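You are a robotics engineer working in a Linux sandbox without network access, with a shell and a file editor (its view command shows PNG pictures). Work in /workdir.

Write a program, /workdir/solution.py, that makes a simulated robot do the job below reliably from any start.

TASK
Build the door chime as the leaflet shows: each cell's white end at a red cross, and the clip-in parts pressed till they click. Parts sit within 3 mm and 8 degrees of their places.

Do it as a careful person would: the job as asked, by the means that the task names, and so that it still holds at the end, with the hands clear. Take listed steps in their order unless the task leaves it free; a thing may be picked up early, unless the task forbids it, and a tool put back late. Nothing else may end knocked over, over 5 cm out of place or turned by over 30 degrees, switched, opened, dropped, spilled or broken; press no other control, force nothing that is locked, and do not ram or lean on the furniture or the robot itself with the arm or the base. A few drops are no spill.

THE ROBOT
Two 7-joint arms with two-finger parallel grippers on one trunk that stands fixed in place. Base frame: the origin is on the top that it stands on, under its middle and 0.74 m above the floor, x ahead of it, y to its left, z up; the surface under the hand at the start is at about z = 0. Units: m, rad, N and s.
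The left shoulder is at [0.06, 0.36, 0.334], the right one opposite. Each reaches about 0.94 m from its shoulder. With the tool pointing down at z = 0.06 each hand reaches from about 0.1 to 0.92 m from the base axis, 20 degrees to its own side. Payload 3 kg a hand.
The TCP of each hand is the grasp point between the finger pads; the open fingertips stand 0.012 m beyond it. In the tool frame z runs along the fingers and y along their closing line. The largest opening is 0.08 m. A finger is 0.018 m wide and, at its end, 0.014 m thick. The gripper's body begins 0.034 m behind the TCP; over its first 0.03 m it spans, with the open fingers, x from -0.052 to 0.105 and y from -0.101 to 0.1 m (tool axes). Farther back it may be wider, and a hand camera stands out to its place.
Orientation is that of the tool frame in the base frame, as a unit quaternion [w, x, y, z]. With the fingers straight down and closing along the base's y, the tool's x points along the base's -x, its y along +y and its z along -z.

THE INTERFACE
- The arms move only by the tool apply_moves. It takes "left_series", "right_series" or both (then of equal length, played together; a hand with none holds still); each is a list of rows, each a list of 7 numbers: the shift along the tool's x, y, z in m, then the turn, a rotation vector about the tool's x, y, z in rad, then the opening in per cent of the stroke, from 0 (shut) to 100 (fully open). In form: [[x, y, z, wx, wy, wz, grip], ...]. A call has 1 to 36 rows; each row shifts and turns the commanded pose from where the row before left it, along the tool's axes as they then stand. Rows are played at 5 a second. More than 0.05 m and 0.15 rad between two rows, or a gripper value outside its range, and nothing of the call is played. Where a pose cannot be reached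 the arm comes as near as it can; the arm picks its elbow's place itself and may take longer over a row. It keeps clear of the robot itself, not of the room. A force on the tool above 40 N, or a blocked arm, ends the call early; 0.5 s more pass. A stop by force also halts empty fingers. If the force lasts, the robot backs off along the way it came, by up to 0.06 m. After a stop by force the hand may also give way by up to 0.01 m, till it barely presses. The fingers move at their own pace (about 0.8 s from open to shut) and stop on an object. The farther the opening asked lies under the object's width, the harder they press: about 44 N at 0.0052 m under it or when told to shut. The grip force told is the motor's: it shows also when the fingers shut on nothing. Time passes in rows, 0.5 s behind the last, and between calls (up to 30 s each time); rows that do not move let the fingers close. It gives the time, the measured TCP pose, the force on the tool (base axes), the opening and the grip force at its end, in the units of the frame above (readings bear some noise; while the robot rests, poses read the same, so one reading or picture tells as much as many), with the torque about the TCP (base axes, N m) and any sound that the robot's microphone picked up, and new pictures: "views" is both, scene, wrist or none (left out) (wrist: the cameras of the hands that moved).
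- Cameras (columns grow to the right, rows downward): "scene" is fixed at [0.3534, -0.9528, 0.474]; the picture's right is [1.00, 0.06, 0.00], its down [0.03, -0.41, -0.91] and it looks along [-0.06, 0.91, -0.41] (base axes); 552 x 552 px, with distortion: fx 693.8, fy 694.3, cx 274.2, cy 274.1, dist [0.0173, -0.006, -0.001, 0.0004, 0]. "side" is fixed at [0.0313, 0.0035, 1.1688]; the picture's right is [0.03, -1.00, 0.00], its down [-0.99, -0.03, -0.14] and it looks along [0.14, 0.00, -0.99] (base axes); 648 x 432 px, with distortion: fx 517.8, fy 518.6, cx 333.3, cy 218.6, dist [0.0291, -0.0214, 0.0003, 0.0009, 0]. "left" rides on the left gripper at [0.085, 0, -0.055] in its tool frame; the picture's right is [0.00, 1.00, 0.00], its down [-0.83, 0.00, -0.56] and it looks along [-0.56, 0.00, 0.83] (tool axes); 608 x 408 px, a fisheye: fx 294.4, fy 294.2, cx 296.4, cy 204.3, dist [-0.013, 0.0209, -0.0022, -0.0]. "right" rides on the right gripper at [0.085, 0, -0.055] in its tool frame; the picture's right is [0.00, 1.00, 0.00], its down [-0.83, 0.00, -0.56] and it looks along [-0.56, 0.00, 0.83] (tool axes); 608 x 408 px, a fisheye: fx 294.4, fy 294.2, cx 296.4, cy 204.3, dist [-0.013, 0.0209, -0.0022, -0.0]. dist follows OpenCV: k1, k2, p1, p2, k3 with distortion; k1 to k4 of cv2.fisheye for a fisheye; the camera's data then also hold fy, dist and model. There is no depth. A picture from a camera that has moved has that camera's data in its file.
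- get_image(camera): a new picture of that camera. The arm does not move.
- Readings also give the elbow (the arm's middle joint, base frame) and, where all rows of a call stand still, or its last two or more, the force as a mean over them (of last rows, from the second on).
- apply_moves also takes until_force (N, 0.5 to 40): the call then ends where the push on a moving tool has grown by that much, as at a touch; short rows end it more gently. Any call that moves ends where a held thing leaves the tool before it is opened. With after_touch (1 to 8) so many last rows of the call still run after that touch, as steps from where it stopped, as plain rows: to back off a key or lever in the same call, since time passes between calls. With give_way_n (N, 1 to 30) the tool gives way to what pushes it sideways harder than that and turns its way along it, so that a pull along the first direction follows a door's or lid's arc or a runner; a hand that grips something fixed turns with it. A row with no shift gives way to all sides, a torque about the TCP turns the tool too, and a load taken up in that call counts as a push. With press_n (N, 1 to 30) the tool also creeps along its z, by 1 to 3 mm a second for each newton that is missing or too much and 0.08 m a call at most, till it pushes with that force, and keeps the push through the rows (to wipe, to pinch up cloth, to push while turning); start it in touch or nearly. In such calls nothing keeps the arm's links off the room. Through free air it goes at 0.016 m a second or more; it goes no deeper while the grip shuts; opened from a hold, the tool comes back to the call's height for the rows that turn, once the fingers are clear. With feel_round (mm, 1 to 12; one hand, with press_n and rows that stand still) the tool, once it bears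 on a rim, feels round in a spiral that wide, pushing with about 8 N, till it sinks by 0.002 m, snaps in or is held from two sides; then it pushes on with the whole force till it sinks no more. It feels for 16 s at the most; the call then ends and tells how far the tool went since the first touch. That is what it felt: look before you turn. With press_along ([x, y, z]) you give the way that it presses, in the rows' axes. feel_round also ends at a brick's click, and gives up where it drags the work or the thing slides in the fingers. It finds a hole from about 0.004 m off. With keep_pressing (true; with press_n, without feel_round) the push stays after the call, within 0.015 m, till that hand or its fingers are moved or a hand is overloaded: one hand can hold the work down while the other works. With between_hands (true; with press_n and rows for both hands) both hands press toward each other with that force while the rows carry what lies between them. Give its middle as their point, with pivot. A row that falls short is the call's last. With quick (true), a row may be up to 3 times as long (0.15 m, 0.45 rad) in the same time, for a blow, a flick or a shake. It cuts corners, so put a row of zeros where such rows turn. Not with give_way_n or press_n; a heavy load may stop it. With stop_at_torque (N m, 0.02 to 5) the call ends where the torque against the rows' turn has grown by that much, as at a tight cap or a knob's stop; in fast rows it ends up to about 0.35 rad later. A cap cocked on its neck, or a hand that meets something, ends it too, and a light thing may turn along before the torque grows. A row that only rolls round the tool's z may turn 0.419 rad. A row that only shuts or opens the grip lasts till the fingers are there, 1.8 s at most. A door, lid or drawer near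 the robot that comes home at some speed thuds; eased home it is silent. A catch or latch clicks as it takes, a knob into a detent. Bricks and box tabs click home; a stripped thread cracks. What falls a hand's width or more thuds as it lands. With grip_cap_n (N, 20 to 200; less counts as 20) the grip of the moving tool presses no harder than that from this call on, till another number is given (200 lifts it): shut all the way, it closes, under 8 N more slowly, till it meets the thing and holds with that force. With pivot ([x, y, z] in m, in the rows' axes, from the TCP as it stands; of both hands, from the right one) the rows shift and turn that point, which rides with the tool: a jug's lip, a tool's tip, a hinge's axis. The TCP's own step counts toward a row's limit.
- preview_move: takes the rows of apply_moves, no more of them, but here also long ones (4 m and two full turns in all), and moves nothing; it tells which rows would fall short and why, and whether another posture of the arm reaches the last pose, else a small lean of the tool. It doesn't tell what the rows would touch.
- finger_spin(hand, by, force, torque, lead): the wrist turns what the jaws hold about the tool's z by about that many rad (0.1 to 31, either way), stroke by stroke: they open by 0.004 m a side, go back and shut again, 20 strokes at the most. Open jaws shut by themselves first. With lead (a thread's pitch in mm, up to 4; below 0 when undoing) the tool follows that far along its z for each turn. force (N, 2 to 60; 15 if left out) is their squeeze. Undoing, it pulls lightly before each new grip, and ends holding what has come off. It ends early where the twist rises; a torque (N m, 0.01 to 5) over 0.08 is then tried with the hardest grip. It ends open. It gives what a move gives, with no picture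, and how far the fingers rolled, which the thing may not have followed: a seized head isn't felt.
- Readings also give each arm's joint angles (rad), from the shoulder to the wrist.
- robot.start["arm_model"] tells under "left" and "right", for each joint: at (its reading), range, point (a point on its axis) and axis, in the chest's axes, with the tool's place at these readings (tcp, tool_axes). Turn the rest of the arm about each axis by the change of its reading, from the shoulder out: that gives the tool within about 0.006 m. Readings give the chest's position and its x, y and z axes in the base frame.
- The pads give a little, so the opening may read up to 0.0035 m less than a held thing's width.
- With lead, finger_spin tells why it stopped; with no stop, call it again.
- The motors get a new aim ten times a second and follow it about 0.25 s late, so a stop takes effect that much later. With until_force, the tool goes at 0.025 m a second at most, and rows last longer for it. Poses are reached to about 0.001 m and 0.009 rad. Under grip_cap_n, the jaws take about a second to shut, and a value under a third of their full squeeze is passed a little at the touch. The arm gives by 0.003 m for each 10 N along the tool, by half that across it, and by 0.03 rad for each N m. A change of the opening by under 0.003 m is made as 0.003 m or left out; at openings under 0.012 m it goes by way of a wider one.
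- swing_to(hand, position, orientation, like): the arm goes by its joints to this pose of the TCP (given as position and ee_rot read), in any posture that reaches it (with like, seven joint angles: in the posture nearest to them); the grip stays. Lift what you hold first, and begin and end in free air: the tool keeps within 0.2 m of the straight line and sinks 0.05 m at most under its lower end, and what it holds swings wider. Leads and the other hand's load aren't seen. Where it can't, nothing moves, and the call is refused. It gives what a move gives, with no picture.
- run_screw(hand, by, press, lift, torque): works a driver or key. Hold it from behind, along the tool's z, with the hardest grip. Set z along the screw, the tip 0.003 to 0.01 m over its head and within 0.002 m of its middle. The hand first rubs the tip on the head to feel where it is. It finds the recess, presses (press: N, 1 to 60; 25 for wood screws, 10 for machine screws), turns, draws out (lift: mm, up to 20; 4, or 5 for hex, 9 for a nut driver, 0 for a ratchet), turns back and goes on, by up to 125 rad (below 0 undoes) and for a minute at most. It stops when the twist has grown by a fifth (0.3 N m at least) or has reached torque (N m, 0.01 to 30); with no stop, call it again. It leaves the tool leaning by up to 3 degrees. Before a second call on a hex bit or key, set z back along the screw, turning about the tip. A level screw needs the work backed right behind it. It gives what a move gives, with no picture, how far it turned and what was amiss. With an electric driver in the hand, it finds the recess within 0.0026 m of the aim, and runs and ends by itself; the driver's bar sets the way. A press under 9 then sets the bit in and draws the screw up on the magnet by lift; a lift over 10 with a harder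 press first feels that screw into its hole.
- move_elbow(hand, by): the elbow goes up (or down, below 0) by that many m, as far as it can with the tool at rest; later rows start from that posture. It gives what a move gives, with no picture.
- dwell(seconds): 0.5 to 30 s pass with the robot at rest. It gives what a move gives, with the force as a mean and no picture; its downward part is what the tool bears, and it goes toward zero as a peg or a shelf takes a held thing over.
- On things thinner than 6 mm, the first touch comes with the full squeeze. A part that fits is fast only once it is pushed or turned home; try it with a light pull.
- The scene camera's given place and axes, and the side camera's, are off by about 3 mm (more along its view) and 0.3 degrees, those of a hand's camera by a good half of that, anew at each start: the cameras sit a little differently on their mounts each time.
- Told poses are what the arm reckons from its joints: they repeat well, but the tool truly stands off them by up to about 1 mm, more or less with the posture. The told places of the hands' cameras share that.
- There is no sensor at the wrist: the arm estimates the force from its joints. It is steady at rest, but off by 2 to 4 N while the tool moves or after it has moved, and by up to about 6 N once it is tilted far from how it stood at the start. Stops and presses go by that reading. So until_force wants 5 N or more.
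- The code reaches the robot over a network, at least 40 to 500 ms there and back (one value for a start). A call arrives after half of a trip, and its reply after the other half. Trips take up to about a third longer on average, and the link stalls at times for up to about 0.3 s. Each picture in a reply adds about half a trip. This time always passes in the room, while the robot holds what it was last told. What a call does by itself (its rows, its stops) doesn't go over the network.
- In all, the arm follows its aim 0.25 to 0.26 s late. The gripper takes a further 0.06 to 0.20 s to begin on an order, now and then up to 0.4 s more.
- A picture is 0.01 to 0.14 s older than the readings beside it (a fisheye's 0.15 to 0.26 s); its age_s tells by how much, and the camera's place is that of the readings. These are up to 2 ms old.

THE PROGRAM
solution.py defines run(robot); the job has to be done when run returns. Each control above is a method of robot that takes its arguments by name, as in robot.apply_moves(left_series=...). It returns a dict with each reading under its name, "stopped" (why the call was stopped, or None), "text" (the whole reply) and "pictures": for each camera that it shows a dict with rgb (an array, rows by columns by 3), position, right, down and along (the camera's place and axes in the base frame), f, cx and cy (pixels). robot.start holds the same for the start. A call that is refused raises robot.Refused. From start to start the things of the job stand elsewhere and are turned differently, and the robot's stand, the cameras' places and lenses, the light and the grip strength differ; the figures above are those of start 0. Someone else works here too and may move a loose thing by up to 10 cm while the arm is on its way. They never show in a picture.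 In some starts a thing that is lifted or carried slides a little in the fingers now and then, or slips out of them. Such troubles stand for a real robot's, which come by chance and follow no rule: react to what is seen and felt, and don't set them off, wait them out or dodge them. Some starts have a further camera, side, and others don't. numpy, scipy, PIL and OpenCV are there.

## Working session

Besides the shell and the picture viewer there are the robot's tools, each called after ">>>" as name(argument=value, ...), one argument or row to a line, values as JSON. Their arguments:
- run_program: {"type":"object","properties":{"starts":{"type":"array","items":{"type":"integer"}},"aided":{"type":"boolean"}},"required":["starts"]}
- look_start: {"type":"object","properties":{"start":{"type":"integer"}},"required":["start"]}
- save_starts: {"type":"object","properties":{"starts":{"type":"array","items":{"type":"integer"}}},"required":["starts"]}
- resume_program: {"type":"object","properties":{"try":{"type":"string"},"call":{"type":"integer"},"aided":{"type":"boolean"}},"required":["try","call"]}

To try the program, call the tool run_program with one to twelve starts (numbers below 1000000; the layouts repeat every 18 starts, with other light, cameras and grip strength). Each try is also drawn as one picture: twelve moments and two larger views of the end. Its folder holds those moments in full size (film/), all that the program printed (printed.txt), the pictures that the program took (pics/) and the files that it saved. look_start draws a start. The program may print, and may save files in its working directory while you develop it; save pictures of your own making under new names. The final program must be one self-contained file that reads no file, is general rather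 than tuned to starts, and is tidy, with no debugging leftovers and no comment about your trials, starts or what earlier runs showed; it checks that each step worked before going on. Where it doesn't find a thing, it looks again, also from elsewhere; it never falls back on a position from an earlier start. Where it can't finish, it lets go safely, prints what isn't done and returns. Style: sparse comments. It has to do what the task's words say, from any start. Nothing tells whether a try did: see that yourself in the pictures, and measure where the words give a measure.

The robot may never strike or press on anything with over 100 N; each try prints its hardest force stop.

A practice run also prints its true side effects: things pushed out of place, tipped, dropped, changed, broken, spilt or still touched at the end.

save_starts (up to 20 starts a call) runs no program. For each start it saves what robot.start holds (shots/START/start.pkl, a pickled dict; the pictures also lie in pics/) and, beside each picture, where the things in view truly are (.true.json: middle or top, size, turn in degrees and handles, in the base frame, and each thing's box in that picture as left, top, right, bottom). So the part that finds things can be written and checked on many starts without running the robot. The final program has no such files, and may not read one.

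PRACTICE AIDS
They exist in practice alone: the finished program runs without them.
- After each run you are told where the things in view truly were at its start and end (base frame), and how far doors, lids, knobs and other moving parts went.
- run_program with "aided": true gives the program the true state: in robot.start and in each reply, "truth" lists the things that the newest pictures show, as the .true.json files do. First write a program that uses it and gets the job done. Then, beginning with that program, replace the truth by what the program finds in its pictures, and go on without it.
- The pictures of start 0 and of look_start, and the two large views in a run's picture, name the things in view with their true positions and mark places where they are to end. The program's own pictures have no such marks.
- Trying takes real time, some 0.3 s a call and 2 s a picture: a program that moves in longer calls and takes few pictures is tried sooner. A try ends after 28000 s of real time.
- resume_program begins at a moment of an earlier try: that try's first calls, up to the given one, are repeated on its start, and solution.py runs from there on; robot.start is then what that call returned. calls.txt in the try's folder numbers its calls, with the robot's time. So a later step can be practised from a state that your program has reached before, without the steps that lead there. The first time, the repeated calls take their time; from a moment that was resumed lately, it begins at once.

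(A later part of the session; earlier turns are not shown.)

```bash
cd /workdir && export OMP_NUM_THREADS=1 && cat > fb2.py <<'EOF'
from fb import *
def rep(kind,p,c,yaw):
    ctr=apply(p,kind.centre); z=apply(p,kind.shape.corners)[:,2]
    return '%s yaw %.1f pitch %.1f roll %.0f z %.0f..%.0f'%(((ctr-c)/MM).round(1),(np.degrees(np.arctan2(p[1,0],p[0,0]))-yaw+90)%180-90,np.degrees(np.arcsin(p[2,0])),np.degrees(np.arctan2(p[2,1],p[2,2])),z.min()/MM,z.max()/MM)
if __name__=='__main__':
  for s,ns,kind,c,yaw,tilt in CASES:
    c=np.array(c)*MM; vs=[loadv(f'runs/021_start{s}/v{n:03d}.pkl') for n in ns]; v=vs[0]; sc=scene(v,kind)
    chart=Chart(frame((c[0]+.02,c[1]-.02,0.02)),0.18,1.5*MM)
    (p,q),half=max([(strip([v],kind,chart,np.arange(0,180,2),sc,half=half),half) for half in (1,12)],key=lambda o:o[0][1])
    print(s,kind.name,tilt,half,round(q,2))
    sight=p[:3,3]-v.pose[:3,3]
    for h in (3,15,27,40):
        top=frame(p[:3,3]+sight*(h*MM-0.02)/sight[2],p[:3,:3])
        pose=top@frame(-2*kind.centre) if half==1 else top@frame(axes=rot(np.pi/2*EX))@frame(-kind.centre-1.5*MM*EY)
        if half==1 and h<20: continue
        t=time.process_time()
        S_=Sighting(kind,pose,[Patch(w,kind,apply(pose,kind.centre),sc) for w in vs],sc,ASKEW)
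        print('    ',h,'q %.2f m %.2f w %.0f'%(S_.quality,S_.match,S_.worth*1e6),rep(kind,S_.pose,c,yaw),round(time.process_time()-t,1),flush=True)
EOF
python fb2.py
```

```text
4 short tone bar 90 12 0.52
     3 q 0.57 m 0.29 w 5054 [-0.3 -0.5 -1.9] yaw 0.2 pitch 0.4 roll 79 z -4..5 0.2
     15 q 0.49 m 0.27 w 4062 [-0.5 -0.1 -1.7] yaw 0.2 pitch 0.0 roll 101 z -4..4 0.3
     27 q 0.49 m 0.28 w 3812 [-0.5 -0.1 -1.4] yaw 0.2 pitch -0.1 roll 102 z -4..5 0.2
     40 q 0.49 m 0.29 w 3434 [-0.5 -0.2 -1.2] yaw 0.2 pitch -0.1 roll 103 z -4..5 0.3
1 long tone bar 0 1 0.95
     27 q 0.85 m 0.25 w 1077 [-0.   0.3 -1.2] yaw 0.1 pitch 0.5 roll -1 z 4..32 0.1
     40 q 0.85 m 0.25 w 1031 [-0.   0.2 -0.8] yaw 0.1 pitch 0.5 roll -1 z 4..32 0.2
1 short tone bar 90 12 0.76
     3 q 0.93 m 0.29 w 7197 [ 0.3 -0.  -3.3] yaw 0.6 pitch 0.2 roll 87 z 11..16 0.1
     15 q 0.69 m 0.29 w 5647 [ 0.3 -0.  -3.1] yaw 0.6 pitch 0.2 roll 90 z 12..16 0.2
     27 q 0.68 m 0.28 w 5039 [ 0.2 -0.  -3. ] yaw 0.6 pitch 0.2 roll 91 z 12..16 0.2
     40 q 0.62 m 0.28 w 4280 [ 0.2 -0.  -2.8] yaw 0.6 pitch 0.2 roll 91 z 12..16 0.2
7 long tone bar 0 1 0.9
     27 q 0.70 m 0.20 w 803 [0. 0. 0.] yaw 0.2 pitch -0.4 roll -1 z -1..27 0.2
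     40 q 0.62 m 0.19 w 692 [ 1.3 -4.2  7. ] yaw 0.2 pitch -3.1 roll -6 z 2..38 0.2
7 short tone bar 0 1 0.34
     27 q 0.99 m 0.07 w 236 [ -0.9 -10.6 -11.3] yaw -0.6 pitch -0.7 roll 1 z -0..28 0.4
     40 q 0.45 m -0.05 w -173 [ -2.1 -22.1   6.8] yaw -0.5 pitch -9.0 roll 6 z 6..58 0.4
10 long tone bar 6 1 0.99
     27 q 0.78 m 0.17 w 1436 [-0.6 -1.   4. ] yaw -0.6 pitch -3.9 roll 2 z 8..48 0.2
     40 q 0.77 m 0.18 w 1354 [-0.7 -1.1  4.2] yaw -0.6 pitch -3.9 roll 2 z 8..48 0.2
10 short tone bar 88 12 0.67
     3 q 0.64 m 0.28 w 5378 [ 0.6 -0.2 -0.9] yaw 0.0 pitch -6.4 roll 86 z -1..23 0.3
     15 q 0.64 m 0.27 w 4836 [ 0.6 -0.2 -0.9] yaw 0.0 pitch -6.5 roll 86 z -1..23 0.2
     27 q 0.64 m 0.27 w 4343 [ 0.6 -0.2 -0.8] yaw 0.0 pitch -6.5 roll 87 z -1..23 0.2
     40 q 0.82 m 0.27 w 4309 [ 0.6 -0.2 -0.9] yaw 0.0 pitch -6.5 roll 86 z -1..23 0.2
16 long tone bar 90 12 0.9
     3 q 0.90 m 0.09 w 2557 [ 0.6 -0.9 -1.7] yaw -0.4 pitch 0.4 roll 88 z 13..18 0.2
     15 q 0.90 m 0.09 w 2294 [ 0.6 -0.8 -1.5] yaw -0.4 pitch 0.4 roll 88 z 13..18 0.2
     27 q 0.90 m 0.09 w 2084 [ 0.6 -0.8 -1.4] yaw -0.4 pitch 0.4 roll 89 z 13..18 0.2
     40 q 0.90 m 0.09 w 1850 [ 0.6 -0.7 -1.2] yaw -0.3 pitch 0.4 roll 89 z 13..18 0.3
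16 short tone bar 0 1 0.89
     27 q 0.65 m 0.05 w 437 [ 0.7 -0.1 -1.2] yaw 0.1 pitch 0.9 roll -2 z 3..32 0.2
     40 q 0.65 m 0.04 w 351 [ 0.6 -0.1 -0.9] yaw 0.1 pitch 0.9 roll -2 z 4..32 0.2
10 short tone bar 0 1 0.91
     27 q 0.65 m 0.06 w 228 [2.2 1.7 5.3] yaw 0.2 pitch 2.0 roll -20 z 9..40 0.3
     40 q 0.60 m 0.06 w 194 [2.  2.  5.8] yaw 0.2 pitch 1.9 roll -20 z 9..40 0.3
```

```bash
cd /workdir && export OMP_NUM_THREADS=1 && python - <<'EOF'
from ed import sub
sub('c_xchart.py','''def find_bar(views, kind, chart, yaws, scene, allowed=True):
    """Finds the top edge of a bar in the chart's plane; also tells how much of its length shows."""
    glints, shown = gather(views, [view.image @ GLINTS[kind] for view in views], chart.points, scene)
    flank = 3 + 3 * chart.cell / MM

    def edge(glint, known):
        beside = np.maximum(*(chart.over(glint, about(0.5), about(1, flank * side)) for side in (1, -1)))
        ridge = np.tanh(np.maximum(chart.over(glint, about(0.5), about(1)) - beside, 0) / 20) - 0.25
        return chart.over(ridge * (chart.over(known, about(1), about(flank + 1)) > 0.99), about(kind.body[0] / MM), about(0.5)) / 0.75
    score, pose = chart.search([averaged(glints, shown), shown.any(0) & allowed], edge, yaws)
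    return pose @ frame(-2 * kind.centre), score
''','''def find_bar(views, kind, chart, yaws, scene, allowed=True, flat=False):
    """Finds the top edge of a bar in the chart's plane, or its face if it lies flat; also tells how much of its length shows."""
    glints, shown = gather(views, [view.image @ GLINTS[kind] for view in views], chart.points, scene)
    half, contrast, up = (12, 50, EY) if flat else (1, 20, EZ)
    flank = half + 2 + 3 * chart.cell / MM

    def strip(glint, known):
        beside = np.maximum(*(chart.over(glint, about(0.5), about(1, flank * side)) for side in (1, -1)))
        ridge = np.tanh(np.maximum(chart.over(glint, about(0.5), about(half)) - beside, 0) / contrast) - 0.25
        return chart.over(ridge * (chart.over(known, about(1), about(flank + 1)) > 0.99), about(kind.body[0] / MM), about(0.5)) / 0.75
    score, pose = chart.search([averaged(glints, shown), shown.any(0) & allowed], strip, yaws)
    return pose @ frame(axes=rot(flat * np.pi / 2 * EX)) @ frame(-kind.centre - kind.body * up), score


def find_fallen_bar(views, kind, near, scene):
    """The pose of a bar that lies near a place in any way, and how that pose may vary; None if there is no bar."""
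    chart = Chart(frame((*near[:2], 0.02)), 0.22, 1.5 * MM)
    score, pose, view = max(((*find_bar([view], kind, chart, np.arange(0, 180, 2), scene, flat=flat)[::-1], view)
                             for view in views for flat in (False, True)), key=lambda option: option[0])
    sight = apply(pose, kind.centre) - view.pose[:3, 3]
    bottom, fits = apply(pose, kind.shape.corners)[:, 2].min(), []
    for floor, sigma in [(0, ON_TABLE)] + [(floor * MM, ASKEW) for floor in (4, 15, 26, 38)]:
        fitted, quality = fit(views, kind.shape, shifted(pose, sight * (floor - bottom) / sight[2]), scene, sigma, (12, 8, 5, 3, 2))
        fits.append((quality * (0.85 if sigma is ASKEW else 1), fitted, sigma))
    quality, *found = max(fits, key=lambda option: option[0])
    note('fallen', score, [round(option[0], 2) for option in fits], apply(found[0], kind.centre), found[0][2, :3] * 0.1)
    return found if score > 0.44 and quality > 0.3 else None
''')
sub('h_bench.py','self.pose[2, 2] > 0.9','self.pose[2, 2] > 0.8')
sub('h_bench.py','(x + 0.009, 0.027, 0.007)','(x + 0.009, 0.027, 0.009)')
sub('h_bench.py','''        """Adds the missing bars that the views show standing in their rack."""
        for kind in [kind for kind in BARS if kind in self.missing()]:''','''        """Adds the bars that the views show standing in their rack."""
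        for kind in BARS:''')
sub('h_bench.py','''            if score > 0.35 and not self.misleads(apply(pose, kind.centre)):
                self.loose.append(Part(kind, pose))
''','''            if score > 0.35:
                self.loose.append(Part(kind, pose))

    def notice_fallen_bar(self, view, kind, near):
        found = find_fallen_bar([view], kind, near, self.scene())
        if found and not self.misleads(apply(found[0], kind.centre)):
            self.loose.append(Part(kind, found[0], ASKEW))
''')
sub('h_bench.py','((9 if kind in BARS else 4) * MM, ASKEW)]','(4 * MM, ASKEW)]')
sub('h_bench.py','''            return [kind for kind in KIT if kind in self.missing() or (anything and kind not in BARS)]
        self.loose = [part for part in self.loose if part.on_edge or not''','''            return [kind for kind in KIT if kind not in BARS and (anything or kind in self.missing())]
        self.loose = [part for part in self.loose if part.kind in BARS or not''')
sub('c_wfind.py','''        reaches = (12, 8, 5, 3, 2) if kind in BARS else (5, 3, 2)
        self.pose, self.quality = fit([patch.view for patch in patches], kind.shape, pose, others, sigma, reaches)''','''        self.pose, self.quality = fit([patch.view for patch in patches], kind.shape, pose, others, sigma, (5, 3, 2))''')
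sub('g_grips.py','''def edge_grips(kind, up):
    """Grips on the long edges of a bar that lies flat, near one end, with the fingertips down on the table."""
    return [Grip(kind, frame(kind.centre + (FINGERTIP - 2.3 * MM) * up, tool_axes(across, up)) @ frame(aside * EX), across, 0.04)
            for aside in (0.062, kind.body[0] - 0.012) for across in (EZ, -EZ)]
''','''def edge_grips(kind, pose):
    """Grips on the long edges of a bar that lies flat, near one end; the fingertips go well past it, or down to the table."""
    for aside, across in itertools.product((0.062, 0.073, kind.body[0] - 0.009), (EZ, -EZ)):
        tips = frame(kind.centre, tool_axes(across, EY)) @ frame(aside * EX)
        depth = np.clip((pose @ tips)[2, 3] + 0.8 * MM, 2.3 * MM, 6 * MM)
        yield Grip(kind, tips @ frame((depth - FINGERTIP) * EZ), across, 0.04)
''')
sub('i_plan.py','''            last = (move for move in self.last_moves if pose[2, 2] > 0.95 and self.reaches(''','''            upright = pose[2, 2] > (0.8 if self.kind in BARS else 0.95)
            last = (move for move in self.last_moves if upright and self.reaches(''')
sub('j_work.py','''    def look(self, point, stances=CLOSE, unlike=(), arms=None):
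        """A view of a point from one of the stances (distance, lean), from another side than the given views."""''','''    def look(self, point, stances=CLOSE, unlike=(), arms=None, facing=None):
        """A view of a point from one of the stances (distance, lean), from another side than the given views.

        facing: the heading along which, or against which, the camera had best look."""''')
sub('j_work.py','''else heading(arm.pose)
''','''else heading(arm.pose)
            handy = handy if facing is None else facing + np.pi * round((handy - facing) / np.pi)
''')
sub('j_work.py','''                self.notice_bars(views[-1:])
                self.notice(views[-1:])
''','''                self.notice(views[-1:])
                if kind in BARS:
                    self.notice_fallen_bar(views[-1], kind, place)
''')
sub('j_work.py','''    def inspect(self, part):
        """Makes sure how a part lies, or forgets it."""
        views, place = [], part.centre
        while len(views) < 3 and not part.checked and part in self.loose:
            views.append(self.look(place, CLOSE[1:] if part.kind in BARS else CLOSE, views))
            if part.on_edge:
                part.checked = self.locate(views[-1], part)
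                continue
            self.notice(views[-1:])
''','''    def inspect_bar(self, part):
        """Measures a bar: in one view if it stands as it stood, else in two views across it. Tells whether it is there."""
        if part.on_edge and part.sigma is ON_TABLE and self.locate(self.look(part.centre, CLOSE[1:]), part):
            return True
        facing = np.arctan2(part.pose[0, 0], -part.pose[1, 0])
        views = [self.look(part.centre, stances + CLOSE, facing=facing) for stances in ACROSS]
        found = find_fallen_bar(views, part.kind, part.centre, self.scene(part))
        if found:
            part.pose, part.sigma = found
        return found is not None

    def inspect(self, part):
        """Makes sure how a part lies, or forgets it."""
        views, place = [], part.centre
        if part.kind in BARS:
            part.checked = part.checked or self.inspect_bar(part)
        while len(views) < 3 and not part.checked and part in self.loose and part.kind not in BARS:
            views.append(self.look(place, CLOSE, views))
            self.notice(views[-1:])
''')
sub('j_work.py','''OVERVIEW = (''','''ACROSS = (((0.22, 0), (0.28, 0), (0.24, -20)), ((0.22, 50), (0.3, 55), (0.24, 35)))
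OVERVIEW = (''')
sub('j_work.py','[(0, 0, 0), (0, 0, 0), (-1.4, 0, 0), (1.4, 0, 0), (0, -1.4, 0), (0, 1.4, 0)]','[(0, 0, 0), (0, 0, 0), (0, -0.7, 0), (0, 0.7, 0), (-1.4, 0, 0), (1.4, 0, 0)]')
sub('j_work.py','for grip in edge_grips(kind, up_axis(part.pose))','for grip in edge_grips(kind, part.pose)')
sub('j_work.py','''            part.checked, part.jammed = part.kind in BARS and height > -NEARLY_HOME, part.kind not in BARS and height > NEARLY_HOME
''','''            part.checked = part.kind in BARS and height > -NEARLY_HOME and part.setbacks < 3
            part.jammed = height > NEARLY_HOME and not part.checked
''')
sub('j_work.py','''        if kind in BARS and not part.on_edge:
            move = self.hand_over(part, place)
''','''        if kind is LONG_BAR and any(other.kind is SHORT_BAR and other.distance(part.centre) < (0.04 if part.on_edge else 0.07) for other in self.loose):
            self.install(*STEPS[-1])  # The leaflet leaves the order of the bars free.
            return False
        if kind in BARS and not part.on_edge:
            move = self.hand_over(part, place)
''')
sub('j_work.py','''    def withdraw(self):''','''    def steps_left(self):
        return [(kind, place) for kind, place in STEPS if all(gap(place, seat)[0] > MM for _, seat in self.seated)]

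    def withdraw(self):''')
sub('j_work.py','''        for kind, place in STEPS:
            builder.install(kind, place)
''','''        while builder.steps_left():
            builder.install(*builder.steps_left()[0])
''')
sub('j_work.py','for kind, _ in STEPS[len(builder.seated):])','for kind, _ in builder.steps_left())')
EOF
cat > x.py <<'EOF'
from fb2 import *
import S
S.note=lambda *a: print('      ',a[1].round(2),a[2])
for s,ns,kind,c,yaw,tilt in CASES:
    c=np.array(c)*MM; vs=[loadv(f'runs/021_start{s}/v{n:03d}.pkl') for n in ns]; sc=scene(vs[0],kind)
    print(s,kind.name,tilt)
    for sel in (vs[:1],vs[1:]):
        t=time.process_time(); f=find_fallen_bar(sel,kind,c+[.03,-.03,0],sc)
        print('   ',f and (rep(kind,f[0],c,yaw),f[1] is ASKEW),round(time.process_time()-t,1),flush=True)
v=loadv('runs/021_start16/v070.pkl'); print(v.image[185:190,300:305].mean((0,1)))
v=loadv('runs/021_start16/v038.pkl'); print(v.image[212:216,320:325].mean((0,1)))
EOF
python x.py; cat fake.py | head -150
```

```text
4 short tone bar 90
       0.52 [0.55, 0.48, 0.4, 0.68, 0.66]
    ('[ -5.  -12.   19.6] yaw 0.4 pitch 1.8 roll 106 z 14..29', True) 1.1
       0.65 [0.97, 0.46, 0.46, 0.68, 0.68]
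    ('[-0.4  0.1 -0.5] yaw 0.2 pitch -0.0 roll 90 z -0..3', False) 2.2
1 long tone bar 0
       0.96 [0.39, 0.51, 0.51, 0.46, 0.43]
    ('[ 2.5  1.2 -1.9] yaw 0.0 pitch -9.8 roll -14 z -13..47', True) 1.1
       0.98 [0.65, 0.58, 0.52, 0.52, 0.47]
    ('[-0.1  1.3 -6. ] yaw 0.1 pitch 0.0 roll -0 z 0..26', False) 2.2
1 short tone bar 90
       0.76 [0.48, 0.81, 0.46, 0.46, 0.67]
    ('[-0.1 -0.5 -2.7] yaw 0.8 pitch 1.0 roll 89 z 11..17', True) 0.9
       0.8 [0.48, 0.64, 0.58, 0.43, 0.43]
    ('[ 0.3  0.1 -3.1] yaw 0.6 pitch 0.1 roll 89 z 12..16', True) 1.7
7 long tone bar 0
       0.91 [0.78, 0.74, 0.71, 0.62, 0.61]
    ('[2.4 1.1 0. ] yaw 0.3 pitch 0.0 roll 0 z 0..26', False) 0.7
       0.91 [0.74, 0.72, 0.49, 0.73, 0.43]
    ('[-0.1 -0.   0. ] yaw 0.2 pitch -0.0 roll -0 z 0..26', False) 1.8
7 short tone bar 0
       0.32 [1.0, 0.6, 0.46, 0.43, 0.46]
    None 1.2
       0.26 [0.86, 0.45, 0.37, 0.39, 0.38]
    None 2.5
10 long tone bar 6
       1.0 [0.68, 0.82, 0.74, 0.72, 0.7]
    ('[ 0.3  0.9 -9.6] yaw -0.6 pitch -4.4 roll -5 z -6..35', True) 1.0
       0.99 [0.6, 0.67, 0.68, 0.69, 0.68]
    ('[-0.7 -1.4  4. ] yaw -0.7 pitch -4.2 roll 2 z 8..48', True) 1.7
10 short tone bar 88
       0.67 [1.0, 0.85, 0.42, 0.41, 0.67]
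    ('[  1.3  -1.  -10.5] yaw 0.7 pitch 0.0 roll 90 z 0..3', False) 0.7
       0.76 [0.52, 0.45, 0.45, 0.45, 0.59]
    ('[ 0.1 -0.7 -2.4] yaw -0.0 pitch -5.3 roll 93 z -1..20', True) 1.4
16 long tone bar 90
       0.9 [0.65, 0.78, 0.81, 0.8, 0.73]
    ('[-0.3  0.1  0.4] yaw -0.8 pitch -0.6 roll 87 z 14..21', True) 0.8
       0.8 [0.45, 0.77, 0.77, 0.78, 0.77]
    ('[ 0.7 -0.6 -1.1] yaw -0.3 pitch 0.3 roll 89 z 14..18', True) 1.9
16 short tone bar 0
       0.89 [0.67, 0.59, 0.61, 0.52, 0.47]
    ('[ 1.9 -1.  -6. ] yaw -0.2 pitch -0.0 roll -0 z 0..26', False) 1.0
       0.94 [0.42, 0.48, 0.48, 0.48, 0.55]
    ('[-2.6 -2.9 26.9] yaw 0.1 pitch 0.1 roll -22 z 33..59', True) 1.5
10 short tone bar 0
       0.91 [0.72, 0.65, 0.65, 0.56, 0.5]
    ('[ 1.8  1.  -6. ] yaw -0.5 pitch 0.0 roll -0 z 0..26', False) 0.8
       0.95 [0.43, 0.49, 0.52, 0.52, 0.52]
    ('[-2.9 -3.   7.3] yaw -0.8 pitch -0.3 roll -3 z 13..40', True) 1.4
[159.88 115.12   7.76]
[144.4  99.5   2. ]
"""Offline stand-in for the robot: python fake.py START [faults] ; logs in /tmp/fk/START*/log.txt"""
import os,sys,pickle,time,glob
os.environ['OMP_NUM_THREADS']='1'
import numpy as np, cv2
cv2.setNumThreads(1)
from truth import things
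W='/workdir'
def load():
    code=''.join(open(f).read() for f in sorted(glob.glob(W+'/src/*.py')))+open(W+'/exp/log.py').read()
    open('S.py','w').write(code); sys.path.insert(0,os.getcwd()); sys.dont_write_bytecode=True
    import S
    for k in S.KIT: k.shape.bevel=0.0
    return S
def world(S,s):
    T=things(s)
    KN={'bar mount':S.MOUNT,'striker coil':S.COIL,'terminal block':S.TERMINAL,'chime cell':S.CELL,'cell strap':S.STRAP,'short resonator':S.SHORT_RESONATOR,'long resonator':S.LONG_RESONATOR,'long tone bar':S.LONG_BAR,'short tone bar':S.SHORT_BAR}
    OFF={S.MOUNT:180,S.COIL:0,S.TERMINAL:0,S.SHORT_RESONATOR:270,S.LONG_RESONATOR:270}
    bar=[t for t in T if t['name']=='long tone bar'][0]['centre']
    pl=[t for t in T if 'back plate' in t['name']] or [dict(centre=[bar[0]-.105,bar[1]-.285,0],yaw=-90)]
    plate=S.frame(np.r_[pl[0]['centre'][:2],S.PLATE_TOP],S.yawed(pl[0]['yaw']*S.DEG))
    t=[t for t in T if 'leaflet' in t['name']][0]; R=S.yawed(t['yaw']*S.DEG); leaflet=S.frame(np.r_[t['centre'][:2],0]-R@[0,.0965,0],R)
    parts=[]
    for t in T:
        if t['name'] in KN:
            k=KN[t['name']]; c=np.array(t['centre']); floor=S.TRAY_FLOOR if k is S.CELL else S.RACK_FLOOR if k in S.BARS else 0
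            yaw=(t['yaw']+(90 if k is S.CELL else 0))*S.DEG
            if k in OFF:
                q=k.resting(k.rests[0],0,c); yaw=(t['yaw']+OFF[k])*S.DEG-np.arctan2(q[1,2],q[0,2])
            p=S.Part(k,k.resting(S.EZ if k in S.BARS else k.rests[0],yaw,c,floor)); p.state='loose'; parts.append(p)
    return plate,leaflet,parts
class Fake:
    class Refused(Exception): pass
    def __init__(r,S,s,faults,seed):
        r.S=S; r.rng=np.random.default_rng(seed); r.faults=faults
        r.start=pickle.load(open(f'{W}/shots/{s}/start.pkl','rb')); r.st={k:v for k,v in r.start.items() if k not in('pictures','truth')}
        r.c={k:S.Chain(k,r.start['arm_model'][k]) for k in ('left','right')}
        r.q={k:r.c[k].angles(r.start[k+'_joint angles']) for k in r.c}
        r.w={k:.08 for k in r.c}; r.held={k:None for k in r.c}
        r.mount={k:S.nudged(S.CAMERA,r.rng.normal(0,[.0015]*3+[.0025]*3)) for k in r.c}
        r.plate,r.leaflet,r.parts=world(S,s)
        missing=S.KIT-__import__('collections').Counter(p.kind for p in r.parts)
        r.fixed=[]
        for p in r.parts:
            base=p.pose@S.frame()
            if p.kind is S.CELL: r.fixed.append((S.Shape([S.block((-43,43),(-18,18),(-4,0),'wood')]+[S.block((-43,43),(14*k,18*k),(0,6),'wood') for k in(1,-1)]),base))
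            if p.kind in S.BARS: r.fixed.append((S.Shape([S.block((x-8,x+8),(-25,25),(-6,0),'wood') for x in(50,-50)]+[S.block((x-8,x+8),(2*k,8*k),(0,7),'wood') for x in(50,-50) for k in(1,-1)]),base))
        r.fixed.append((S.Shape([S.block((-35,35),(-17,17),(0,60),'yellow')]),S.frame(r.plate[:3,3]*[1,1,0]+[.375,-.58,0])))
        r.fixed.append((S.Shape([S.Prism([(0,0),(193,0),(145,265)],0,S.about(210),'white')]),r.leaflet))
        for k in missing.elements():
            p=S.Part(k,k.resting(k.rests[0],r.rng.uniform(0,6),r.free_spot(r.plate[:3,3],.5))); p.state='loose'; r.parts.append(p)
        r.snap={k:r.rng.uniform(8,28) for k in S.KIT}
        P=r.start['pictures']['right']; r.cam={k:P[k] for k in('f','fy','cx','cy','dist')}
        v=r.mkview('right'); v.tool=np.eye(4); v.mount=np.eye(4)
        r.local=v.rays(np.stack(np.meshgrid(np.arange(608.),np.arange(408.)),-1)).astype(np.float32)
        r.cpu=time.process_time(); r.said=set(); r.rows=0
    def free_spot(r,near,radius,without=None):
        S=r.S; boxes=S.TRUNK+S.leaflet_boxes(r.leaflet)+S.bulk_box(S.PLATE,r.plate)
        for sh,po in r.fixed+[(p.kind.shape,p.pose) for p in r.parts if p is not without]: boxes=boxes+S.bulk_box(sh,po)
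        for _ in range(300):
            c=np.r_[near[:2]+r.rng.uniform(-radius,radius,2),.01]
            if np.linalg.norm(c[:2]-near[:2])<radius and c[0]>.09 and boxes.distances(c[None]).min()>(without.kind.shape.radius+.01 if without else .06): return c
    def log(r,*a): r.S.note('      FAKE',*a)
    def tool(r,k): return r.c[k].links(r.q[k])[7]
    def mkview(r,k):
        S=r.S; v=S.View.__new__(S.View); v.focal=np.array([r.cam['f'],r.cam['fy']]); v.centre=np.array([r.cam['cx'],r.cam['cy']]); v.dist=np.array(r.cam['dist'],float)
        v.tool=r.tool(k); v.mount=r.mount[k]; return v
    def picture(r,k):
        S=r.S; v=r.mkview(k); P=v.pose; o=P[:3,3]; rays=r.local@P[:3,:3].T.astype(np.float32)
        depth=o[2]/np.maximum(-rays[...,2],1e-6); hit=o+rays*depth[...,None]
        im=S.SHADES[S.WOOD,0]*(1+.05*np.sin(hit[...,1:2]*200))
        off=(hit[...,0]>r.plate[0,3]+.47)|(np.abs(hit[...,1]-r.plate[1,3])>.71)|(hit[...,0]<-.2); im[off]=(150,150,140); depth=depth+.007
        hb=S.hand_boxes(r.w[k]); hand=S.Shape([S.block(*[(1e3*(c-h*.98),1e3*(c+h*.98)) for c,h in zip(C,H)],'black') for C,H in zip(hb.centres[4:],hb.halves[4:])]+[S.block((-25,25),(-100,100),(-60,-34),'white')])
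        for sh,po in [(S.PLATE,r.plate),(hand,v.tool)]+r.fixed+[(p.kind.shape,p.pose) for p in r.parts]:
            oo=S.apply(S.inverse(po),o)
            for pr in sh.prisms:
                e=pr.edges; pts=S.apply(po,(e[:,:1]+(e[:,1:]-e[:,:1])*np.linspace(0,1,7)[:,None]).reshape(-1,3))
                if ((pts-o)@P[:3,2]).max()<0: continue
                px=v.project(pts); lo=np.maximum(px.min(0)-4,0).astype(int); hi=np.minimum(px.max(0)+5,(608,408)).astype(int)
                if (hi<=lo).any(): continue
                sl=np.s_[lo[1]:hi[1],lo[0]:hi[0]]
                N=pr.planes[:,:3]@po[:3,:3].T; slope=rays[sl]@N.T.astype(np.float32)+1e-9; reach=(pr.planes[:,3]-pr.planes[:,:3]@oo).astype(np.float32)/slope
                ent=np.where(slope<0,reach,-np.inf); enter=ent.max(-1); leave=np.where(slope>0,reach,np.inf).min(-1)
                m=(enter<leave)&(enter>0)&(enter<depth[sl]); f=ent.argmax(-1)[m]
                col=S.shaded(np.full(len(N),S.PAINTS.index(pr.paint)),N[:,2])*(1+.12*N[:,:1]+.06*N[:,1:2])
                if po is r.leaflet: col[:]=(190,185,175)
                depth[sl][m]=enter[m]; im[sl][m]=col[f]
        im=cv2.GaussianBlur(im.astype(np.float32),(0,0),.7)+r.rng.normal(0,2,im.shape)
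        T=S.shifted(v.tool@S.CAMERA,[.001,0,.001])
        return dict(r.cam,rgb=im.clip(0,255).astype(np.uint8),position=T[:3,3],right=T[:3,0],down=T[:3,1],along=T[:3,2])
    def begin(r):
        r.st['clock']+=min(time.process_time()-r.cpu,30); r.st['stopped']=None; r.st['heard']=None; r.st['pictures']={}
    def rep(r,k):
        T=r.tool(k); r.st[k+'_position']=T[:3,3]; r.st[k+'_ee_rot']=np.roll(r.S.Rotation.from_matrix(T[:3,:3]).as_quat(),1); r.st[k+'_joint angles']=r.c[k].readings(r.q[k]); r.st[k+'_width']=r.w[k]
        r.cpu=time.process_time(); return dict(r.st)
    def seat_near(r,p,pose,side=.0018):
        S=r.S
        for kind,seat in S.STEPS:
            if kind is p.kind:
                for tw in kind.twins:
                    goal=r.plate@seat@tw; d=pose[:3,3]-goal[:3,3]
                    turn=S.turn_between(kind,pose,goal) if kind is S.CELL else S.gap(pose,goal)[1]
                    if np.abs(d@goal[:3,:2]).max()<side and -.02<d[2]<.014 and turn<.2: return goal,d[2]
        return None,None
    def obstacles(r,without=()):
        S=r.S; L=[('plate',S.PLATE,r.plate)]+[('fixed',*f) for f in r.fixed[:-1]]+[(p.kind.name,p.kind.shape,p.pose) for p in r.parts if p not in without]
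        return [(n,S.Boxes.around(sh.bounds,po),sh,po) for n,sh,po in L]+[('leaflet',S.leaflet_boxes(r.leaflet),None,None)]
    def touching(r,k,T,obst):
        S=r.S; p=r.held[k]; boxes=S.hand_boxes(round(r.w[k],4)).carried(T[None])
        if p:
            goal,h=r.seat_near(p,T@p.in_hand)
            if goal is None: boxes=boxes+S.Boxes.around(p.kind.shape.bounds,T@p.in_hand,-.0004)
        if boxes.lowest().min()<-.0002: return 'table'
        for n,b,sh,po in obst:
            if sh is not None and np.linalg.norm(S.apply(po,sh.middle)-T[:3,3])>sh.radius+.17: continue
            if boxes.gaps(b).min()<-.0004: return n
    def grip(r,k,aim):
        S=r.S; T=r.tool(k); p=r.held[k]
        if p:
            if aim>r.w[k]+.002: r.release(k); r.w[k]=aim
            return
        if aim<r.w[k]-1e-4:
            for p in r.parts:
                L=S.inverse(T)@p.pose; c=S.apply(L,p.kind.centre); ax=max(S.AXES,key=lambda a:(L[:3,:3]@a)[1]); width=2*p.kind.body@np.abs(ax)
                if np.linalg.norm(c)>.1 or aim>width or abs(c[1])>r.w[k]/2 or width>r.w[k]+.001: continue
                sq=S.Rotation.align_vectors([S.EY],[L[:3,:3]@ax])[0].as_matrix()@L[:3,:3]; L=S.frame(c*[1,0,1]-sq@p.kind.centre,sq)
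                inside=np.all(np.abs(S.apply(S.inverse(L),S.PAD)-p.kind.centre)<p.kind.body,1).mean()
                if inside>.08:
                    r.held[k]=p; p.in_hand=L; p.state='held'; r.w[k]=width-r.rng.uniform(.0005,.002); r.log('grasp',p.kind.name,'pad %.2f'%inside); return
        r.w[k]=aim
    def release(r,k,dropped=False):
        S=r.S; p,r.held[k]=r.held[k],None
        if p in r.held.values(): return
        goal,h=r.seat_near(p,p.pose,.004 if p.kind in S.BARS else .0018)
        if p.state=='seated': p.pose=goal; return
        if goal is not None and not dropped:
            clip=p.kind.clips; p.pose=S.shifted(goal,.0025*clip*S.EZ); p.state='perched' if clip else 'seated'; r.log('released in seat',p.kind.name,p.state); return
        low=S.Boxes.around(p.kind.shape.bounds,p.pose).lowest().min(); up=S.up_axis(p.pose); c=p.centre
        along=S.EX if abs(up[0])<.5 else S.EY; a=p.pose[:3,:3]@along; yaw=np.arctan2(a[1],a[0])
        if low>.012:
            r.log('FALL',p.kind.name,low); up=p.kind.rests[r.rng.integers(len(p.kind.rests))]; yaw+=r.rng.normal(0,.7)
            for rad in (.05,.1,.2,.3):
                spot=r.free_spot(c,rad,p)
                if spot is not None: c=spot; break
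            r.st['heard']='thud'
        p.pose=p.kind.resting(up,yaw,c,S.RACK_FLOOR*(p.kind in S.BARS and up[2]>.5)); p.state='loose'
    def mishaps(r,k,dt):
        S=r.S; p=r.held[k]; T=r.tool(k)
        if p and p.state=='held' and T[2,3]>.07:
            if 's' in r.faults and r.rng.random()<dt/25:
                step=np.r_[0,0,-r.rng.uniform(.001,.004),0,0,0]; step[:3]=T[:3,:3].T@step[:3]; step[1]=0; step[4]=r.rng.normal(0,.05); p.in_hand=S.nudged(p.in_hand,step); r.log('SLIDE',p.kind.name,step)
```

```bash
cd /workdir && export OMP_NUM_THREADS=1 && python - <<'EOF'
from ed import sub
s=open('src/c_xchart.py').read()
i=s.index('def find_bar(')
s=s[:i]+'''def under_top(kind, flat=False):
    """A bar's pose in the frame of its top, which is an edge or, if it lies flat, a face."""
    return frame(axes=rot(flat * np.pi / 2 * EX)) @ frame(-kind.centre - kind.body * (EY if flat else EZ))


def find_bar(views, kind, chart, yaws, scene, allowed=True, flat=False):
    """Finds the top of a bar in the chart's plane; gives how much of its length shows, and its pose."""
    glints, shown = gather(views, [view.image @ GLINTS[kind] for view in views], chart.points, scene)
    half, contrast = (12, 50) if flat else (1, 20)
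    flank = half + 2 + 3 * chart.cell / MM

    def strip(glint, known):
        beside = np.maximum(*(chart.over(glint, about(0.5), about(1, flank * side)) for side in (1, -1)))
        ridge = np.tanh(np.maximum(chart.over(glint, about(0.5), about(half)) - beside, 0) / contrast) - 0.25
        return chart.over(ridge * (chart.over(known, about(1), about(flank + 1)) > 0.99), about(kind.body[0] / MM), about(0.5)) / 0.75
    return chart.search([averaged(glints, shown), shown.any(0) & allowed], strip, yaws)


def crossed(views, tops):
    """The top of a bar from what the views make of it: where their planes of sight cross."""
    origins, tops = np.array([view.pose[:3, 3] for view in views]), np.array(tops)
    normals = unit(np.cross(tops[:, :3, 0], tops[:, :3, 3] - origins))
    ends = tops[:, :3, 3].mean(0) + np.outer((-0.08, 0.08), tops[:, :3, 0].mean(0))
    ends += (np.sum(normals * origins, 1) - ends @ normals.T) @ normals @ np.linalg.inv(normals.T @ normals + 0.003 * np.eye(3))
    along = unit(ends[1] - ends[0])
    across = unit(np.cross(EZ, along))
    return frame(ends.mean(0), np.c_[along, across, np.cross(along, across)])


def find_fallen_bar(views, kind, near, scene):
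    """The pose of a bar that lies near a place in any way, and how that pose may vary; None if there is no bar."""
    chart = Chart(frame((*near[:2], 0.025)), 0.22, 1.5 * MM)
    score, top, flat = max(((*find_bar([view], kind, chart, np.arange(0, 180, 2), scene, flat=flat), flat)
                            for view in views for flat in (False, True)), key=lambda option: option[0])
    for reach, step in ((12, 0.75), (1.5, 0.25)):
        chart = Chart(top, 0.135, 0.5 * MM)
        near = np.abs(chart.offsets[..., 1]) < (3 * reach + 13 * flat + 8) * MM
        scores, tops = zip(*(find_bar([view], kind, chart, np.arange(-reach, reach + 0.1, step), scene, near, flat) for view in views))
        top = crossed(views, tops)
    note('fallen', score, flat, scores, top[:3, 3], top[2, 0] / DEG)
    if max(scores) < 0.44 or min(scores) < 0.15:
        return None
    pose, sigma = top @ under_top(kind, flat), ASKEW
    if flat and top[2, 3] + abs(top[2, 0]) * kind.body[0] < 8 * MM:
        pose, sigma = kind.resting(EY, np.arctan2(top[1, 0], top[0, 0]), top[:3, 3]), ON_TABLE
    return (fit(views, kind.shape, pose, scene, sigma, (12, 8, 5, 3, 2))[0] if flat else pose), sigma
'''
open('src/c_xchart.py','w').write(s)
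sub('h_bench.py','''            pose, score = find_bar(''','''            score, top = find_bar(''')
sub('h_bench.py','''                self.loose.append(Part(kind, pose))''','''                self.loose.append(Part(kind, top @ under_top(kind)))''')
sub('j_work.py','''            chart = Chart(part.pose @ frame(2 * kind.centre), 0.125, 0.25 * MM)
            pose, quality = find_bar([view], kind, chart, np.arange(-3, 3.1, 0.25), self.scene(part), np.abs(chart.offsets[..., 1]) < 0.016)
            found = quality > 0.3
''','''            chart = Chart(part.pose @ inverse(under_top(kind)), 0.125, 0.25 * MM)
            quality, top = find_bar([view], kind, chart, np.arange(-3, 3.1, 0.25), self.scene(part), np.abs(chart.offsets[..., 1]) < 0.016)
            pose, found = top @ under_top(kind), quality > 0.3
''')
EOF
cat > x.py <<'EOF'
from fb2 import *
import S
S.note=lambda *a: print('      ',round(a[1],2),a[2],np.round(a[3],2))
C=[('16',ns,k,c,y,t) for ns in ([38,70],[38,69],[40,70],[42,69],[37,38]) for k,c,y,t in ((LONG_BAR,(414,253,17),-88,90),(SHORT_BAR,(450,255,19),-90,0))]+[(s,[ns[0],ns[2]],*r) for s,ns,*r in CASES[:7]]+[('10',[16,17],LONG_BAR,(350,256,24),-90,6),('10',[16,17],SHORT_BAR,(400,255,19),-90,0)]
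for s,ns,kind,c,yaw,tilt in C:
    c=np.array(c)*MM; vs=[loadv(f'runs/021_start{s}/v{n:03d}.pkl') for n in ns]; sc=scene(vs[0],kind)
    print(s,ns,kind.name,tilt,'view angles',[round(np.degrees(np.arctan2(*(v.pose[:3,3]-c)[[0,2]]))) for v in vs])
    t=time.process_time(); f=find_fallen_bar(vs,kind,c+[.03,-.03,0],sc)
    print('   ',f and (rep(kind,f[0],c,yaw),f[1] is ASKEW),round(time.process_time()-t,1),flush=True)
EOF
python x.py
```

```text
16 [38, 70] long tone bar 90 view angles [-13, -5]
       0.88 True [0.86 0.83]
    ('[ 0.8 -1.4 -2.9] yaw -0.4 pitch 0.7 roll 82 z 10..19', True) 3.1
16 [38, 70] short tone bar 0 view angles [-19, -16]
       0.93 False [0.92 0.98]
    ('[ 2.5  2.8 -7. ] yaw 0.0 pitch 0.0 roll 0 z -1..25', True) 2.7
16 [38, 69] long tone bar 90 view angles [-13, -34]
       0.88 True [0.86 0.65]
    ('[-0.1 -0.7 -0.4] yaw -0.6 pitch 0.3 roll 89 z 14..19', True) 2.7
16 [38, 69] short tone bar 0 view angles [-19, -38]
       0.87 False [0.92 0.66]
    ('[ 0.6  0.1 -1.8] yaw 0.2 pitch 0.5 roll 0 z 3..31', True) 2.2
16 [40, 70] long tone bar 90 view angles [-8, -5]
       0.78 True [0.62 0.8 ]
    ('[0.5 0.  0.3] yaw -0.3 pitch 0.2 roll 88 z 15..20', True) 2.8
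16 [40, 70] short tone bar 0 view angles [-18, -16]
       0.93 False [0.72 0.98]
    ('[  4.2   0.8 -14.8] yaw 0.0 pitch 0.0 roll 0 z -9..17', True) 2.7
16 [42, 69] long tone bar 90 view angles [1, -34]
       0.76 True [0.45 0.64]
    ('[  1.1 -16.1  -1.4] yaw -0.3 pitch 0.3 roll 89 z 13..18', True) 2.7
16 [42, 69] short tone bar 0 view angles [-5, -38]
       0.82 False [0.42 0.67]
    ('[ 0.5  0.1 -1.5] yaw 0.0 pitch 0.3 roll 0 z 4..31', True) 2.6
16 [37, 38] long tone bar 90 view angles [-8, -13]
       0.95 False [0. 0.]
    None 2.9
16 [37, 38] short tone bar 0 view angles [-24, -19]
       0.87 False [0.67 0.93]
    ('[ 3.3  2.8 -9.6] yaw 1.3 pitch 4.1 roll 0 z -10..28', True) 2.9
4 [42, 45] short tone bar 90 view angles [-8, -1]
       0.61 True [0.57 0.81]
    ('[-0.5 -0.  -0.5] yaw 0.3 pitch -0.0 roll 90 z -0..3', False) 2.8
1 [16, 18] long tone bar 0 view angles [0, 0]
       0.98 False [0.98 0.99]
    ('[ 0.   0.5 -7. ] yaw 0.0 pitch 0.0 roll 0 z -1..25', True) 2.7
1 [21, 24] short tone bar 90 view angles [-4, -1]
       0.77 True [0.75 0.81]
    ('[ 0.3 -0.4 -2.5] yaw 0.7 pitch 1.6 roll 90 z 11..18', True) 2.7
7 [17, 19] long tone bar 0 view angles [0, 0]
       0.89 False [0.96 0.99]
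    ('[ 0.  0. -1.] yaw 0.2 pitch 0.0 roll 0 z -1..25', True) 2.5
7 [23, 25] short tone bar 0 view angles [-1, 0]
       0.31 False [0.52 0.5 ]
    ('[ -0.8 -14.7 -12.1] yaw -0.3 pitch -0.8 roll 0 z -1..27', True) 3.3
10 [16, 18] long tone bar 6 view angles [-9, -4]
       0.99 False [0.95 0.99]
    ('[ 0.2  1.2 -3.1] yaw -0.9 pitch -4.6 roll 0 z -0..42', True) 2.4
10 [21, 23] short tone bar 88 view angles [-7, -1]
       0.72 True [0.66 0.78]
    ('[ 0.7 -0.  -0.2] yaw 0.0 pitch -7.0 roll 85 z -1..25', True) 2.5
10 [16, 17] long tone bar 6 view angles [-9, -16]
       0.99 False [0.95 0.56]
    ('[ 1.2  1.5 -9.6] yaw -1.0 pitch -5.5 roll 0 z -8..37', True) 2.8
10 [16, 17] short tone bar 0 view angles [-19, -25]
       0.9 False [0.94 0.78]
    ('[-0.5 -1.4  0.6] yaw 0.6 pitch 2.6 roll 0 z 3..36', True) 2.8
```

```bash
cd /workdir && export OMP_NUM_THREADS=1 && sed -n 150,260p fake.py | cut -c1-220; cat fk.sh
```

```text
                step=np.r_[0,0,-r.rng.uniform(.001,.004),0,0,0]; step[:3]=T[:3,:3].T@step[:3]; step[1]=0; step[4]=r.rng.normal(0,.05); p.in_hand=S.nudged(p.in_hand,step); r.log('SLIDE',p.kind.name,step)
            if ('d' in r.faults and r.rng.random()<dt/70) or ('b' in r.faults and p.kind in S.BARS and not hasattr(p,'fell')):
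                p.fell=True
                r.release(k,True); r.w[k]=0.0; r.st['stopped']='the held thing left the tool'; return True
        if p and 'p' in r.faults and not hasattr(r,'shoved') and np.linalg.norm((T[:3,3]-r.plate[:3,3])[:2])<.2 and T[2,3]>.09 and sum(q.state=='seated' for q in r.parts)>=r.rng.integers(4):
            r.shoved=True; new=S.nudged(r.plate,np.r_[r.rng.uniform(.02,.05),r.rng.uniform(-.06,.06),0,0,0,r.rng.normal(0,.2)]); r.log('PLATE MOVED',S.step_between(r.plate,new))
            for q in r.parts:
                if q.state=='seated': q.pose=new@S.inverse(r.plate)@q.pose
            r.plate=new
        if not p and 'm' in r.faults and r.rng.random()<dt/25:
            near=[p for p in r.parts if p.state=='loose' and p.kind not in S.BARS+(S.CELL,) and .03<np.linalg.norm(p.centre-T[:3,3])<.12]
            if near:
                p=near[0]; c=r.free_spot(p.centre,.1,p)
                if c is not None: r.log('MOVED',p.kind.name,c-p.centre); p.pose=S.nudged(p.pose,np.r_[(c-p.centre)[:2],0,0,0,r.rng.normal(0,.3)])
    def apply_moves(r,views='none',until_force=None,quick=False,**kw):
        S=r.S; r.begin(); k='left' if 'left_series' in kw else 'right'; rows=np.array(kw.pop(k+'_series')); assert not kw,kw
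        f=3 if quick else 1
        if not 0<len(rows)<=36 or np.linalg.norm(rows[:,:3],axis=1).max()>.05*f or np.linalg.norm(rows[:,3:6],axis=1).max()>.15*f: raise r.Refused('row too long')
        T=r.tool(k); r.st['clock']+=.8
        for row in rows:
            dt=max(.2,np.linalg.norm(row[:3])/.025 if until_force else 0)
            if abs(row[6]*.0008-r.w[k])>.003 and not(r.held[k] and row[6]==0):
                if not row[:6].any(): dt+=.6
                r.grip(k,row[6]*.0008)
            r.st['clock']+=dt
            goal=T@S.frame(row[:3],S.rot(row[3:6])); obst=r.obstacles([r.held[k]])
            for P in S.line(T,goal,.0005 if until_force else .01,.1):
                p=r.held[k]; down=P[2,3]<r.tool(k)[2,3]-1e-6
                if p and until_force and down:
                    seat,h=r.seat_near(p,P@p.in_hand)
                    if seat is not None and p.kind.clips and h<.0025 and p.state=='held':
                        if until_force>r.snap[p.kind]: p.state='seated'; r.st['heard']='snap'; r.log('snap',p.kind.name,S.step_between(seat,P@p.in_hand))
                        else: r.st['stopped']='force'; break
                    if seat is not None and h<0: r.st['stopped']='force'; break
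                hit=r.touching(k,P,obst) if until_force or P[2,3]<.25 else None
                if hit and until_force and down:
                    top=[p for p in r.parts if p.kind.name==hit and p.state=='perched' and np.linalg.norm((p.centre-P[:3,3])[:2])<.02]
                    if top and until_force>r.snap[top[0].kind]:
                        top[0].state='seated'; top[0].pose=S.shifted(top[0].pose,-.0025*S.EZ); r.st['heard']='snap'; obst=r.obstacles(); r.log('pressed',hit)
                    else: r.st['stopped']='force'; r.log('touch',hit); break
                elif hit and (hit,round(r.st['clock']/10)) not in r.said: r.said.add((hit,round(r.st['clock']/10))); r.log('COLLISION',hit,P[:3,3])
                q=r.c[k].follow(r.q[k][None],P)[0]
                if r.c[k].slack(q)<0: r.log('JOINT LIMIT'); q=np.clip(q,r.c[k].low,r.c[k].high)
                r.q[k]=q
                if p and p.state=='held': p.pose=r.tool(k)@p.in_hand
            T=goal
            if r.st['stopped'] or (row[:6].any() and r.mishaps(k,dt)): break
        if views!='none': r.st['pictures']={k:r.picture(k)}; r.st['clock']+=.2
        return r.rep(k)
    def clear(r,k,q):
        S=r.S; o='left' if k=='right' else 'right'; N=S.Boxes.around([]); room=S.Room(r.c[k],N,N,N,r.c[o].links(r.q[o]),False); h=S.hand_boxes(.03)
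        return (room.arm_gaps(q,h)[:,1]>.008)&(h.carried(r.c[k].links(q)[:,7]).gaps(S.TRUNK).reshape(len(q),-1).min(1)>.02)
    def preview_move(r,**kw):
        S=r.S; r.begin(); (key,rows),=kw.items(); k=key[:-7]; assert len(rows)<=36; T=r.tool(k); q=r.q[k][None]; ok=True
        for row in np.array(rows):
            G=T@S.frame(row[:3],S.rot(row[3:6]))
            for P in S.line(T,G,.02,.1) if ok else ():
                q=r.c[k].follow(q,P); ok=ok and r.c[k].slack(q)[0]>0 and r.clear(k,q)[0]
            T=G
        q=r.c[k].postures(T); r.st['clock']+=.2; r.cpu=time.process_time()
        return dict(text='every row is in reach' if ok else 'would fall short: '+('another posture' if len(q) and r.clear(k,q).any() else 'no clear posture'))
    def get_image(r,camera):
        r.begin(); r.st['clock']+=.4; r.st['pictures']={camera:r.picture(camera)}; return r.rep(camera)
    def swing_to(r,hand,like,**kw):
        r.begin(); k=hand; q=r.c[k].angles(like)
        if not r.clear(k,np.linspace(r.q[k],q,12)[1:]).all(): raise r.Refused('meets itself')
        dt=.9+1.35*np.abs(q-r.q[k]).max(); r.st['clock']+=dt+.3; obst=r.obstacles([r.held[k]])
        for a in np.linspace(r.q[k],q,12):
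            r.q[k]=a; T=r.tool(k); hit=r.touching(k,T,obst)
            if hit: r.log('COLLISION in swing',hit,T[:3,3])
            if r.held[k]: r.held[k].pose=T@r.held[k].in_hand
        r.mishaps(k,dt); return r.rep(k)
if __name__=='__main__':
    s=int(sys.argv[1]); faults=sys.argv[2] if len(sys.argv)>2 else '-'; seed=int(sys.argv[3]) if len(sys.argv)>3 else 0
    d=f'/tmp/fk/{s}{faults}{seed}'; os.makedirs(d,exist_ok=True); T=things(s); things=lambda s:T
    os.chdir(d); S=load(); r=Fake(S,s,faults,seed*100+s); t=time.time()
    if os.environ.get('ONLY'):
        keep=eval(os.environ['ONLY']); S.STEPS_ALL=list(S.STEPS); inst=S.Builder.install
        S.Builder.install=lambda b,kind,place: inst(b,kind,place) if [i for i,(k,p) in enumerate(S.STEPS) if p is place][0] in keep else None
    S.run(r)
    log=open('log.txt').read()
    print('RESULT',s,faults,seed,'seated',sum(p.state=='seated' for p in r.parts),'clock %.0f real %.0f'%(r.st['clock'],time.time()-t),{w:log.count(w) for w in('no way','refused','preview','again','COLLISION','JOINT LIMI
#!/bin/bash
# fk.sh OUT "args1" "args2" ... : runs the stand-in, two at a time
out=$1; shift; cd /workdir; printf '%s\n' "$@" | xargs -P ${J:-2} -I{} sh -c 'python -u fake.py {} 2>&1 | sed "s/^/[{}] /"' > $out
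```

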